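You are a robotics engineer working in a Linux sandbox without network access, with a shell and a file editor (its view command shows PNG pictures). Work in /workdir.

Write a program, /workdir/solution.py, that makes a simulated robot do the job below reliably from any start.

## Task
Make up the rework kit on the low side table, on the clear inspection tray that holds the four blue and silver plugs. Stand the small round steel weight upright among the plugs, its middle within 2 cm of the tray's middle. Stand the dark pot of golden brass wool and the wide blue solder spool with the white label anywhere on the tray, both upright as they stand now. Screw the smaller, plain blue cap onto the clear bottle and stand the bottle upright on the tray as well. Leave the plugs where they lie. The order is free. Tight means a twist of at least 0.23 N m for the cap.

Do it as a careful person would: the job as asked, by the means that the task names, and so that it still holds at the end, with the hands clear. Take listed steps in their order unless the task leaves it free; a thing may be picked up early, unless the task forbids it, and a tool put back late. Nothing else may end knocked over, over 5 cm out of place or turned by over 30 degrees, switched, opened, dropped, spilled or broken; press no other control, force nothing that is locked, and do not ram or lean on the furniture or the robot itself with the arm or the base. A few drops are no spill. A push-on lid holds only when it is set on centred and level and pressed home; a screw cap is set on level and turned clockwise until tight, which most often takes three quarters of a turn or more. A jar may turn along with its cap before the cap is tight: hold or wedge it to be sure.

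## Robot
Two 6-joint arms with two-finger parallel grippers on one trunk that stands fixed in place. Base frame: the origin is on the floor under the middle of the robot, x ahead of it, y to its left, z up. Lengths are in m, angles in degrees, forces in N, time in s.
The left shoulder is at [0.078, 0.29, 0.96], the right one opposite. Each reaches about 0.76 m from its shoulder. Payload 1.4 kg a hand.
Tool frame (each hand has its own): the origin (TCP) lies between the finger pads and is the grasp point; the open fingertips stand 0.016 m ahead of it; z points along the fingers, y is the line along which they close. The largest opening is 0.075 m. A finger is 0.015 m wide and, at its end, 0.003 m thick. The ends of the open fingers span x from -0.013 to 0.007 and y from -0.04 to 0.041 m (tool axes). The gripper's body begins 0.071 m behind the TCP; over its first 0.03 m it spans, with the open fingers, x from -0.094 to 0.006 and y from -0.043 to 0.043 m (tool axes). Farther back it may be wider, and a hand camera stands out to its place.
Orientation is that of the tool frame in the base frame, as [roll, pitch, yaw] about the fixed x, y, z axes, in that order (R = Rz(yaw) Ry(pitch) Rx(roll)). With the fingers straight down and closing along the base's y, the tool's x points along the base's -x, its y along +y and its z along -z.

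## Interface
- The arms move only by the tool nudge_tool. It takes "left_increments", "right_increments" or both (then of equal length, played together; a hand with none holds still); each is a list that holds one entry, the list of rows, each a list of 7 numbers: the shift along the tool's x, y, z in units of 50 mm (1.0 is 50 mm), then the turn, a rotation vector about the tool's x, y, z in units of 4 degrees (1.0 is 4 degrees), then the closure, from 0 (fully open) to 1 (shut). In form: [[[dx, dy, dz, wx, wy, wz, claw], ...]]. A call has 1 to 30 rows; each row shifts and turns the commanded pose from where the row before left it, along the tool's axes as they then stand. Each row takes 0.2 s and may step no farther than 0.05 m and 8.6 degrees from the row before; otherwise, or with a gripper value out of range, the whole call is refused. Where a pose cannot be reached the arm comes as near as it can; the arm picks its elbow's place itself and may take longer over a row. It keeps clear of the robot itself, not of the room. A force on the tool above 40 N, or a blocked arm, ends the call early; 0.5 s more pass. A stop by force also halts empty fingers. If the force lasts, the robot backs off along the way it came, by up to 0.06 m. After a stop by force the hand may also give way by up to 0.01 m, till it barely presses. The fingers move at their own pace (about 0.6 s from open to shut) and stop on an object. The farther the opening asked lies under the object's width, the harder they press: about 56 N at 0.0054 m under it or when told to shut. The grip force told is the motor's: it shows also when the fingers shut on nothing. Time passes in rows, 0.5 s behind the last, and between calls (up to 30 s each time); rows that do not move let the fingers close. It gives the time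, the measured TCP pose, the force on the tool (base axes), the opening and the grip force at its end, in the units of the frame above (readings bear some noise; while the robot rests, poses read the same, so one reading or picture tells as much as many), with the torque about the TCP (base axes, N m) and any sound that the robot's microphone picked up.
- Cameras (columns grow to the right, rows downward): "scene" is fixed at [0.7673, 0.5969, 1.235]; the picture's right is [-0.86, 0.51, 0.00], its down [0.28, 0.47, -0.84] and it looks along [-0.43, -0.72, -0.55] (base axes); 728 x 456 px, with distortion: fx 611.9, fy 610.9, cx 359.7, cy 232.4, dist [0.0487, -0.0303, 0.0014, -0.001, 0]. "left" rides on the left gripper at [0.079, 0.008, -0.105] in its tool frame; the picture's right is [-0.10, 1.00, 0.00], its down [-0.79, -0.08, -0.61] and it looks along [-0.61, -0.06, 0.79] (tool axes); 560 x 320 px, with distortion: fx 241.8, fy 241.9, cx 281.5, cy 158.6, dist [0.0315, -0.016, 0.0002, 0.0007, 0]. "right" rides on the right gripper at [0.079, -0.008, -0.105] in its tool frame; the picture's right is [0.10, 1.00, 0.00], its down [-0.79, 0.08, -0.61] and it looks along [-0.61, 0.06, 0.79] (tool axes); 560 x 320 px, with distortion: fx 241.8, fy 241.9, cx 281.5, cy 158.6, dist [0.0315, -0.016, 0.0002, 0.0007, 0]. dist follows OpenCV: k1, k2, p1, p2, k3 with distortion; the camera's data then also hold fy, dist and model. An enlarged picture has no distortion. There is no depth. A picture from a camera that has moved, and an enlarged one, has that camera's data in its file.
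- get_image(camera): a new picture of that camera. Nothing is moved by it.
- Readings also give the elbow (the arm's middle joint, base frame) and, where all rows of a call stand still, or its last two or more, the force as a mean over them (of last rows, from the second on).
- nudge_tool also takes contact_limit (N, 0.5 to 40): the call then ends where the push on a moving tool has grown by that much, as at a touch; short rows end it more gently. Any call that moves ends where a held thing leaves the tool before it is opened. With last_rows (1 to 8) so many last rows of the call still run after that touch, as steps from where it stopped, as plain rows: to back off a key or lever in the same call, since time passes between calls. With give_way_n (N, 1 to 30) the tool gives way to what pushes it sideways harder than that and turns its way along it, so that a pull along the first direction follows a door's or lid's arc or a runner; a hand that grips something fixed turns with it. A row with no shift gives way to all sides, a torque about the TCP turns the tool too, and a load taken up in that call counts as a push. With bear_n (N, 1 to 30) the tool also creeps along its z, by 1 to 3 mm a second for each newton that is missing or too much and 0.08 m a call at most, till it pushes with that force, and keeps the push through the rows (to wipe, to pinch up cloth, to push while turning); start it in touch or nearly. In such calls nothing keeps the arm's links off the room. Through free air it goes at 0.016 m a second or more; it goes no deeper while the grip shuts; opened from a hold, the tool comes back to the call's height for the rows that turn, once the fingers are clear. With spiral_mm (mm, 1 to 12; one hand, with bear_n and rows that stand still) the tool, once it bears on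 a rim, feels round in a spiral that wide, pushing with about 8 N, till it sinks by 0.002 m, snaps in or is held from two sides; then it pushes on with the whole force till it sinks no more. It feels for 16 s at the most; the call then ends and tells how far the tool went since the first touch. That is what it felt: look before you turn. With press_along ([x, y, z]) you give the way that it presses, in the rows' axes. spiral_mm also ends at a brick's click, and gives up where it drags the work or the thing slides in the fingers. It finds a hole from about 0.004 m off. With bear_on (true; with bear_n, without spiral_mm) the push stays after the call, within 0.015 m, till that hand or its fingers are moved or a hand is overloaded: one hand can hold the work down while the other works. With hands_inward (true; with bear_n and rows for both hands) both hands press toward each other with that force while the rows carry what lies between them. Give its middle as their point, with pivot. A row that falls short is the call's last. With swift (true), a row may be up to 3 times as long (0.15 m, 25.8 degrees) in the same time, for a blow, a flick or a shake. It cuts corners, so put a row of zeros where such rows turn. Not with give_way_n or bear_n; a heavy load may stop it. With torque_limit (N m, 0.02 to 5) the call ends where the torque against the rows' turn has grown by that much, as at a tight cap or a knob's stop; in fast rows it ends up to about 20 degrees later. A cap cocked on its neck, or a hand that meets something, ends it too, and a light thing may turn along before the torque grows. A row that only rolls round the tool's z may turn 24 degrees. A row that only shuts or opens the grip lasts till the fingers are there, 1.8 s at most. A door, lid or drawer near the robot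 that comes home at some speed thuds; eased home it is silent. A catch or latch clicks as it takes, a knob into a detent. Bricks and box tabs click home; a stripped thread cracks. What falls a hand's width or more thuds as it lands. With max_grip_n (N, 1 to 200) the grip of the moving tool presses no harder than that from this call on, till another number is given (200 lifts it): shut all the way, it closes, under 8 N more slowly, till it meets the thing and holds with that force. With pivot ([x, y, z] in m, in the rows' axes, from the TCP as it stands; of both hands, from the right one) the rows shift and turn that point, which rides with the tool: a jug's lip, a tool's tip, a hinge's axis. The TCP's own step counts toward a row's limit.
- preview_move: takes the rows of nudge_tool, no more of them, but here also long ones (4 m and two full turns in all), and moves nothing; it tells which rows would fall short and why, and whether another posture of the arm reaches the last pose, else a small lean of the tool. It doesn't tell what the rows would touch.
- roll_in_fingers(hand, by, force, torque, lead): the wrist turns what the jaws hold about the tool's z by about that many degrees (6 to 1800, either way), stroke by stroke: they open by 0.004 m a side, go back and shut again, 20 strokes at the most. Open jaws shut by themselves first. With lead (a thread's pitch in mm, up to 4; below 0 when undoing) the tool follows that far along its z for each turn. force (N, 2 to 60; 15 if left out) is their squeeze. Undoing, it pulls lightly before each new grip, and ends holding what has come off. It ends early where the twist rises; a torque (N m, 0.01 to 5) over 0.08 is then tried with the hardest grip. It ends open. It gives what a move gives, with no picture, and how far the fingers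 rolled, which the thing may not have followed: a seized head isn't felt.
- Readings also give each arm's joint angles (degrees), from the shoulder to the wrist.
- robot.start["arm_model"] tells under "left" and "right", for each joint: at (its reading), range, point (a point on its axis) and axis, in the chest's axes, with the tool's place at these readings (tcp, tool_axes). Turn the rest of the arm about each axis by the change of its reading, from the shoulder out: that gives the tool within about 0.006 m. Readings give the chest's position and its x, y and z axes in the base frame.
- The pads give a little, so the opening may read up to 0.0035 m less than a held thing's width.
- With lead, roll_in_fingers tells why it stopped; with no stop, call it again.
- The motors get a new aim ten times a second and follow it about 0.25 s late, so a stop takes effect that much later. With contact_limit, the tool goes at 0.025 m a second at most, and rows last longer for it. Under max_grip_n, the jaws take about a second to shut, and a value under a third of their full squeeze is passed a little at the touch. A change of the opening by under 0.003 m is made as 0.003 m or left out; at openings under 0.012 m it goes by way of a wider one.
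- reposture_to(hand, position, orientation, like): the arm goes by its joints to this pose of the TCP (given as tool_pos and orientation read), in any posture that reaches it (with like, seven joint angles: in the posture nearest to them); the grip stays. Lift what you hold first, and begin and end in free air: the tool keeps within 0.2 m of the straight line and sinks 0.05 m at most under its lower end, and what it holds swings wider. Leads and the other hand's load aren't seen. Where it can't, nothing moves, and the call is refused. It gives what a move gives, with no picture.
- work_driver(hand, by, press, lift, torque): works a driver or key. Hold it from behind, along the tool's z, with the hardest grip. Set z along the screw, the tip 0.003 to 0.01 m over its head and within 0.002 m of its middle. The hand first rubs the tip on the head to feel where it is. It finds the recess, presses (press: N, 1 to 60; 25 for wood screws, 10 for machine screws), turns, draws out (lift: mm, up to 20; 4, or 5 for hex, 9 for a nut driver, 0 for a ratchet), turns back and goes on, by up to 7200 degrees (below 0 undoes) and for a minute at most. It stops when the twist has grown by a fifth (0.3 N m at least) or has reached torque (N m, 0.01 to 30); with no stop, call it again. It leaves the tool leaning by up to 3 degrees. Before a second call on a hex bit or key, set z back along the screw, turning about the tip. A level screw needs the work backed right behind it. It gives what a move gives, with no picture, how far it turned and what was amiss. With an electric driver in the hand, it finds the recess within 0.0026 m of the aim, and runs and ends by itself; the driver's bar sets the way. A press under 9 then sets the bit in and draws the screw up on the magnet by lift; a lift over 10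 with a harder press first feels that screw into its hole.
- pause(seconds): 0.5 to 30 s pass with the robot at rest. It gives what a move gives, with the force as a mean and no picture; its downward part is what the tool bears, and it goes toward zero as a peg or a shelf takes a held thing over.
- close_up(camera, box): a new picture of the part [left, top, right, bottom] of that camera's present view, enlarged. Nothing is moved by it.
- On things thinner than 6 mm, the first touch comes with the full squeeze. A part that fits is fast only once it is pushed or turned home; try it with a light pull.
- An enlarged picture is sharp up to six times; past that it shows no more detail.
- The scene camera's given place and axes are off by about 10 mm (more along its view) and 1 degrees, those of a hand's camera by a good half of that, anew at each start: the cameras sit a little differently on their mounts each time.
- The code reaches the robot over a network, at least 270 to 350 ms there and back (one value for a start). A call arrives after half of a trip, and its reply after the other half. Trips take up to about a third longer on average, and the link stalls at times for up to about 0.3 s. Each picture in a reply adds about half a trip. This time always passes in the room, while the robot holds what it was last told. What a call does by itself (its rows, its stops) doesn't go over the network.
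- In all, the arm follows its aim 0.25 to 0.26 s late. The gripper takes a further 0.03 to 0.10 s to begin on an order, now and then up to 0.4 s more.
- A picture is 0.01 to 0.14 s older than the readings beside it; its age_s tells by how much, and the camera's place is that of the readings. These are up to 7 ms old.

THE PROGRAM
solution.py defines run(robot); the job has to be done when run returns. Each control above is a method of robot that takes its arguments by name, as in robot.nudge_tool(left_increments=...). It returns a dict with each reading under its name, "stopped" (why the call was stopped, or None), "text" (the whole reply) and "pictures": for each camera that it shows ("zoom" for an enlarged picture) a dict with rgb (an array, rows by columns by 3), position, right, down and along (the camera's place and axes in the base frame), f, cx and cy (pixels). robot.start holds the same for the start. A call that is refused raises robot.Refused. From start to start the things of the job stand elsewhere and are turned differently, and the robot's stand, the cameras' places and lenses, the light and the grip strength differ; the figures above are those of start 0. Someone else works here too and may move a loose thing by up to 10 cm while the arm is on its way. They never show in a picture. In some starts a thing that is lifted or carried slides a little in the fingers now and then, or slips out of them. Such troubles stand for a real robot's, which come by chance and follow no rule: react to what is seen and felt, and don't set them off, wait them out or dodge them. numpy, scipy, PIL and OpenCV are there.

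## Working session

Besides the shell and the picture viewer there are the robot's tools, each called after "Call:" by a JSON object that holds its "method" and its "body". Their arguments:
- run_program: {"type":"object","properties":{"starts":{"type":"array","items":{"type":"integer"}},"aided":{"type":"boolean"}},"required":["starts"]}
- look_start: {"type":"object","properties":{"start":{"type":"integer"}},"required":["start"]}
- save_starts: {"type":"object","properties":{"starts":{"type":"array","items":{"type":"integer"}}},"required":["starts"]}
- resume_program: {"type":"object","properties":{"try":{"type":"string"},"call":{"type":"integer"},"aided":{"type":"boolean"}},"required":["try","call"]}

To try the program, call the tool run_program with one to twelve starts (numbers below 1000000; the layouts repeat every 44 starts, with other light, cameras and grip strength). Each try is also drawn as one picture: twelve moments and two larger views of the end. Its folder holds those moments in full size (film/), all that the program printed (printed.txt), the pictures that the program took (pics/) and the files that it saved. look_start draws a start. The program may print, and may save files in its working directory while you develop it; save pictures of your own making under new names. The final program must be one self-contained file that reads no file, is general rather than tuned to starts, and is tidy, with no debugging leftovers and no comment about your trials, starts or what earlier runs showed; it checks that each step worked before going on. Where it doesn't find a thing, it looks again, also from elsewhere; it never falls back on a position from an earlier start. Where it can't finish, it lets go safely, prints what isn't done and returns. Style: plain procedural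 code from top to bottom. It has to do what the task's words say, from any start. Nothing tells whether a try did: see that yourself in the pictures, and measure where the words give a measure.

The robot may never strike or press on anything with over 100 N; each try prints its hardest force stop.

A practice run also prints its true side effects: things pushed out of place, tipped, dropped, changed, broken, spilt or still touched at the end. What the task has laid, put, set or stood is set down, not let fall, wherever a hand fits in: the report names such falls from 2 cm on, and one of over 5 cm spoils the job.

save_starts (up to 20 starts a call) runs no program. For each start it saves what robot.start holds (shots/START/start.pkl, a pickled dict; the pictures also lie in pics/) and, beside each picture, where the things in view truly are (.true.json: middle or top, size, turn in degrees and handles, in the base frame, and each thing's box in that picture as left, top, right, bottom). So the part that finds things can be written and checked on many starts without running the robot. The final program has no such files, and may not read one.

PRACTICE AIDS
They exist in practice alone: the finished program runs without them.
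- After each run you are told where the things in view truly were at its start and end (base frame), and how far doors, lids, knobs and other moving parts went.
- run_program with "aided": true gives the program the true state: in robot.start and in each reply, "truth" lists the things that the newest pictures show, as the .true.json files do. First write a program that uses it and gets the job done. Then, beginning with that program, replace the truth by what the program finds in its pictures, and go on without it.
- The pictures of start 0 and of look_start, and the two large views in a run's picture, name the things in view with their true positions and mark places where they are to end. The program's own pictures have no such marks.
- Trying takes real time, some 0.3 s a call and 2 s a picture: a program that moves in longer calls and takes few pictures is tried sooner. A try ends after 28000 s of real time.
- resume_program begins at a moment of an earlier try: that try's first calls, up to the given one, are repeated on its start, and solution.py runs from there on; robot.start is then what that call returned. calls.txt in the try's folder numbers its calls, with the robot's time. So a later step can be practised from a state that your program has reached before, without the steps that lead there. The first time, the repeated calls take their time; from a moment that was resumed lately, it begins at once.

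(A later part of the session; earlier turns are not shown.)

View /tmp/a.png

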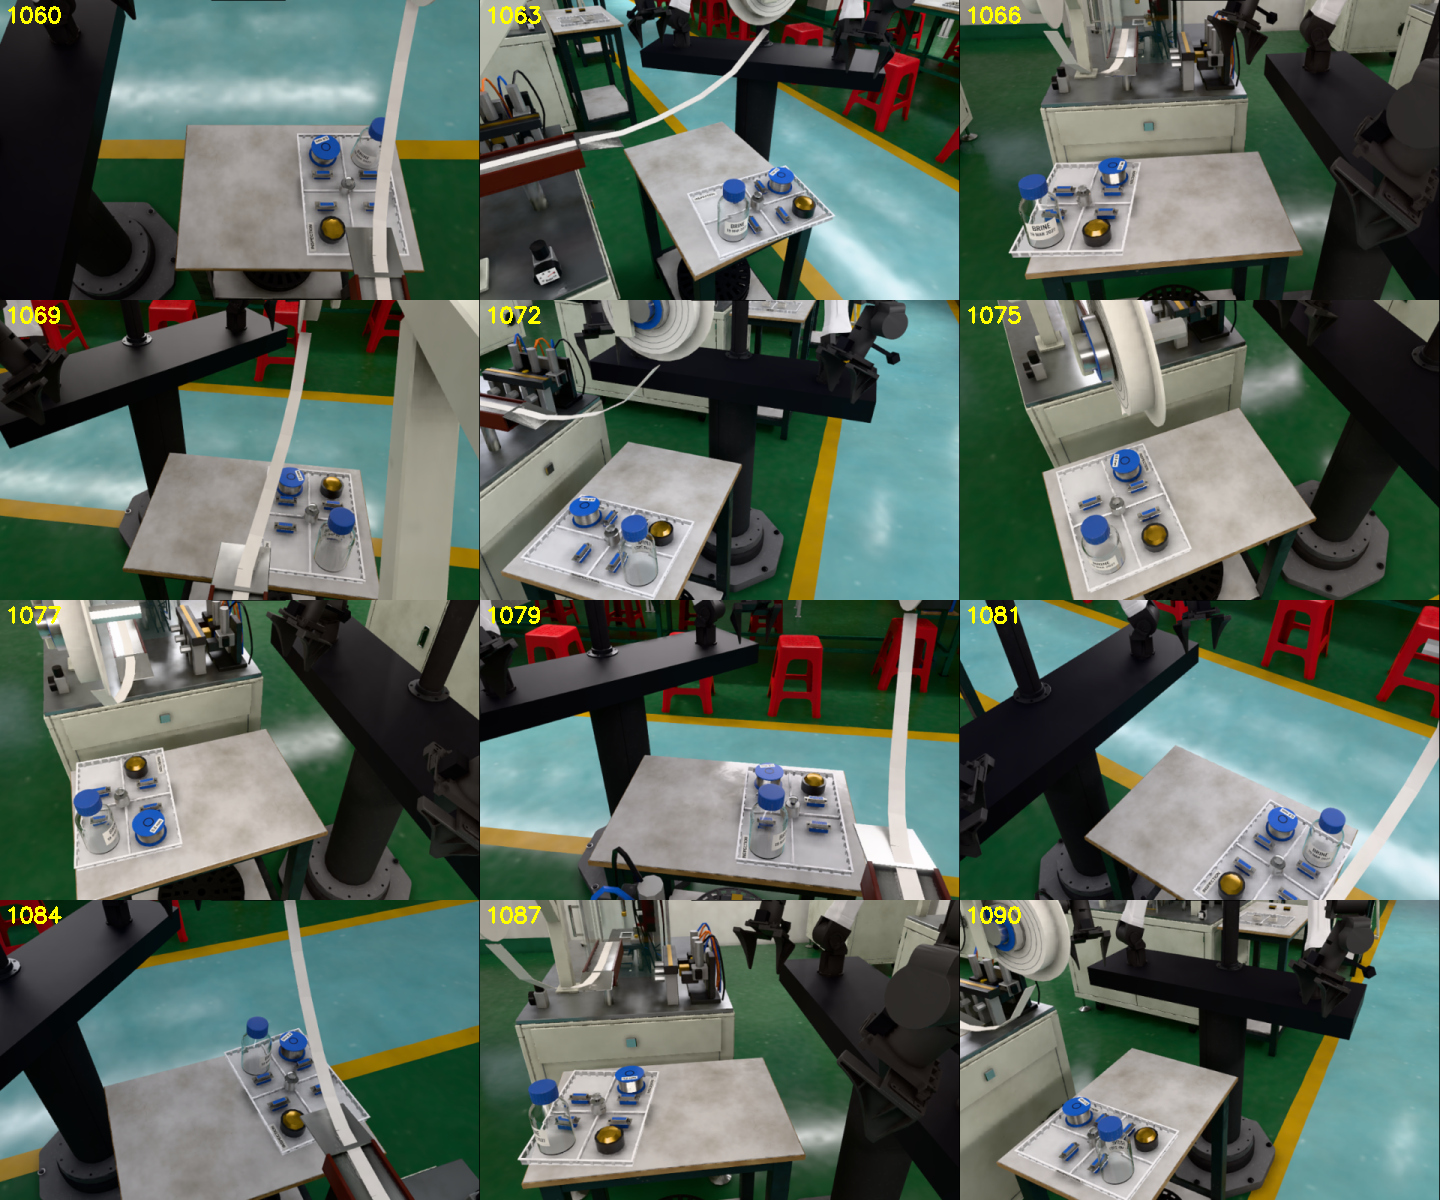

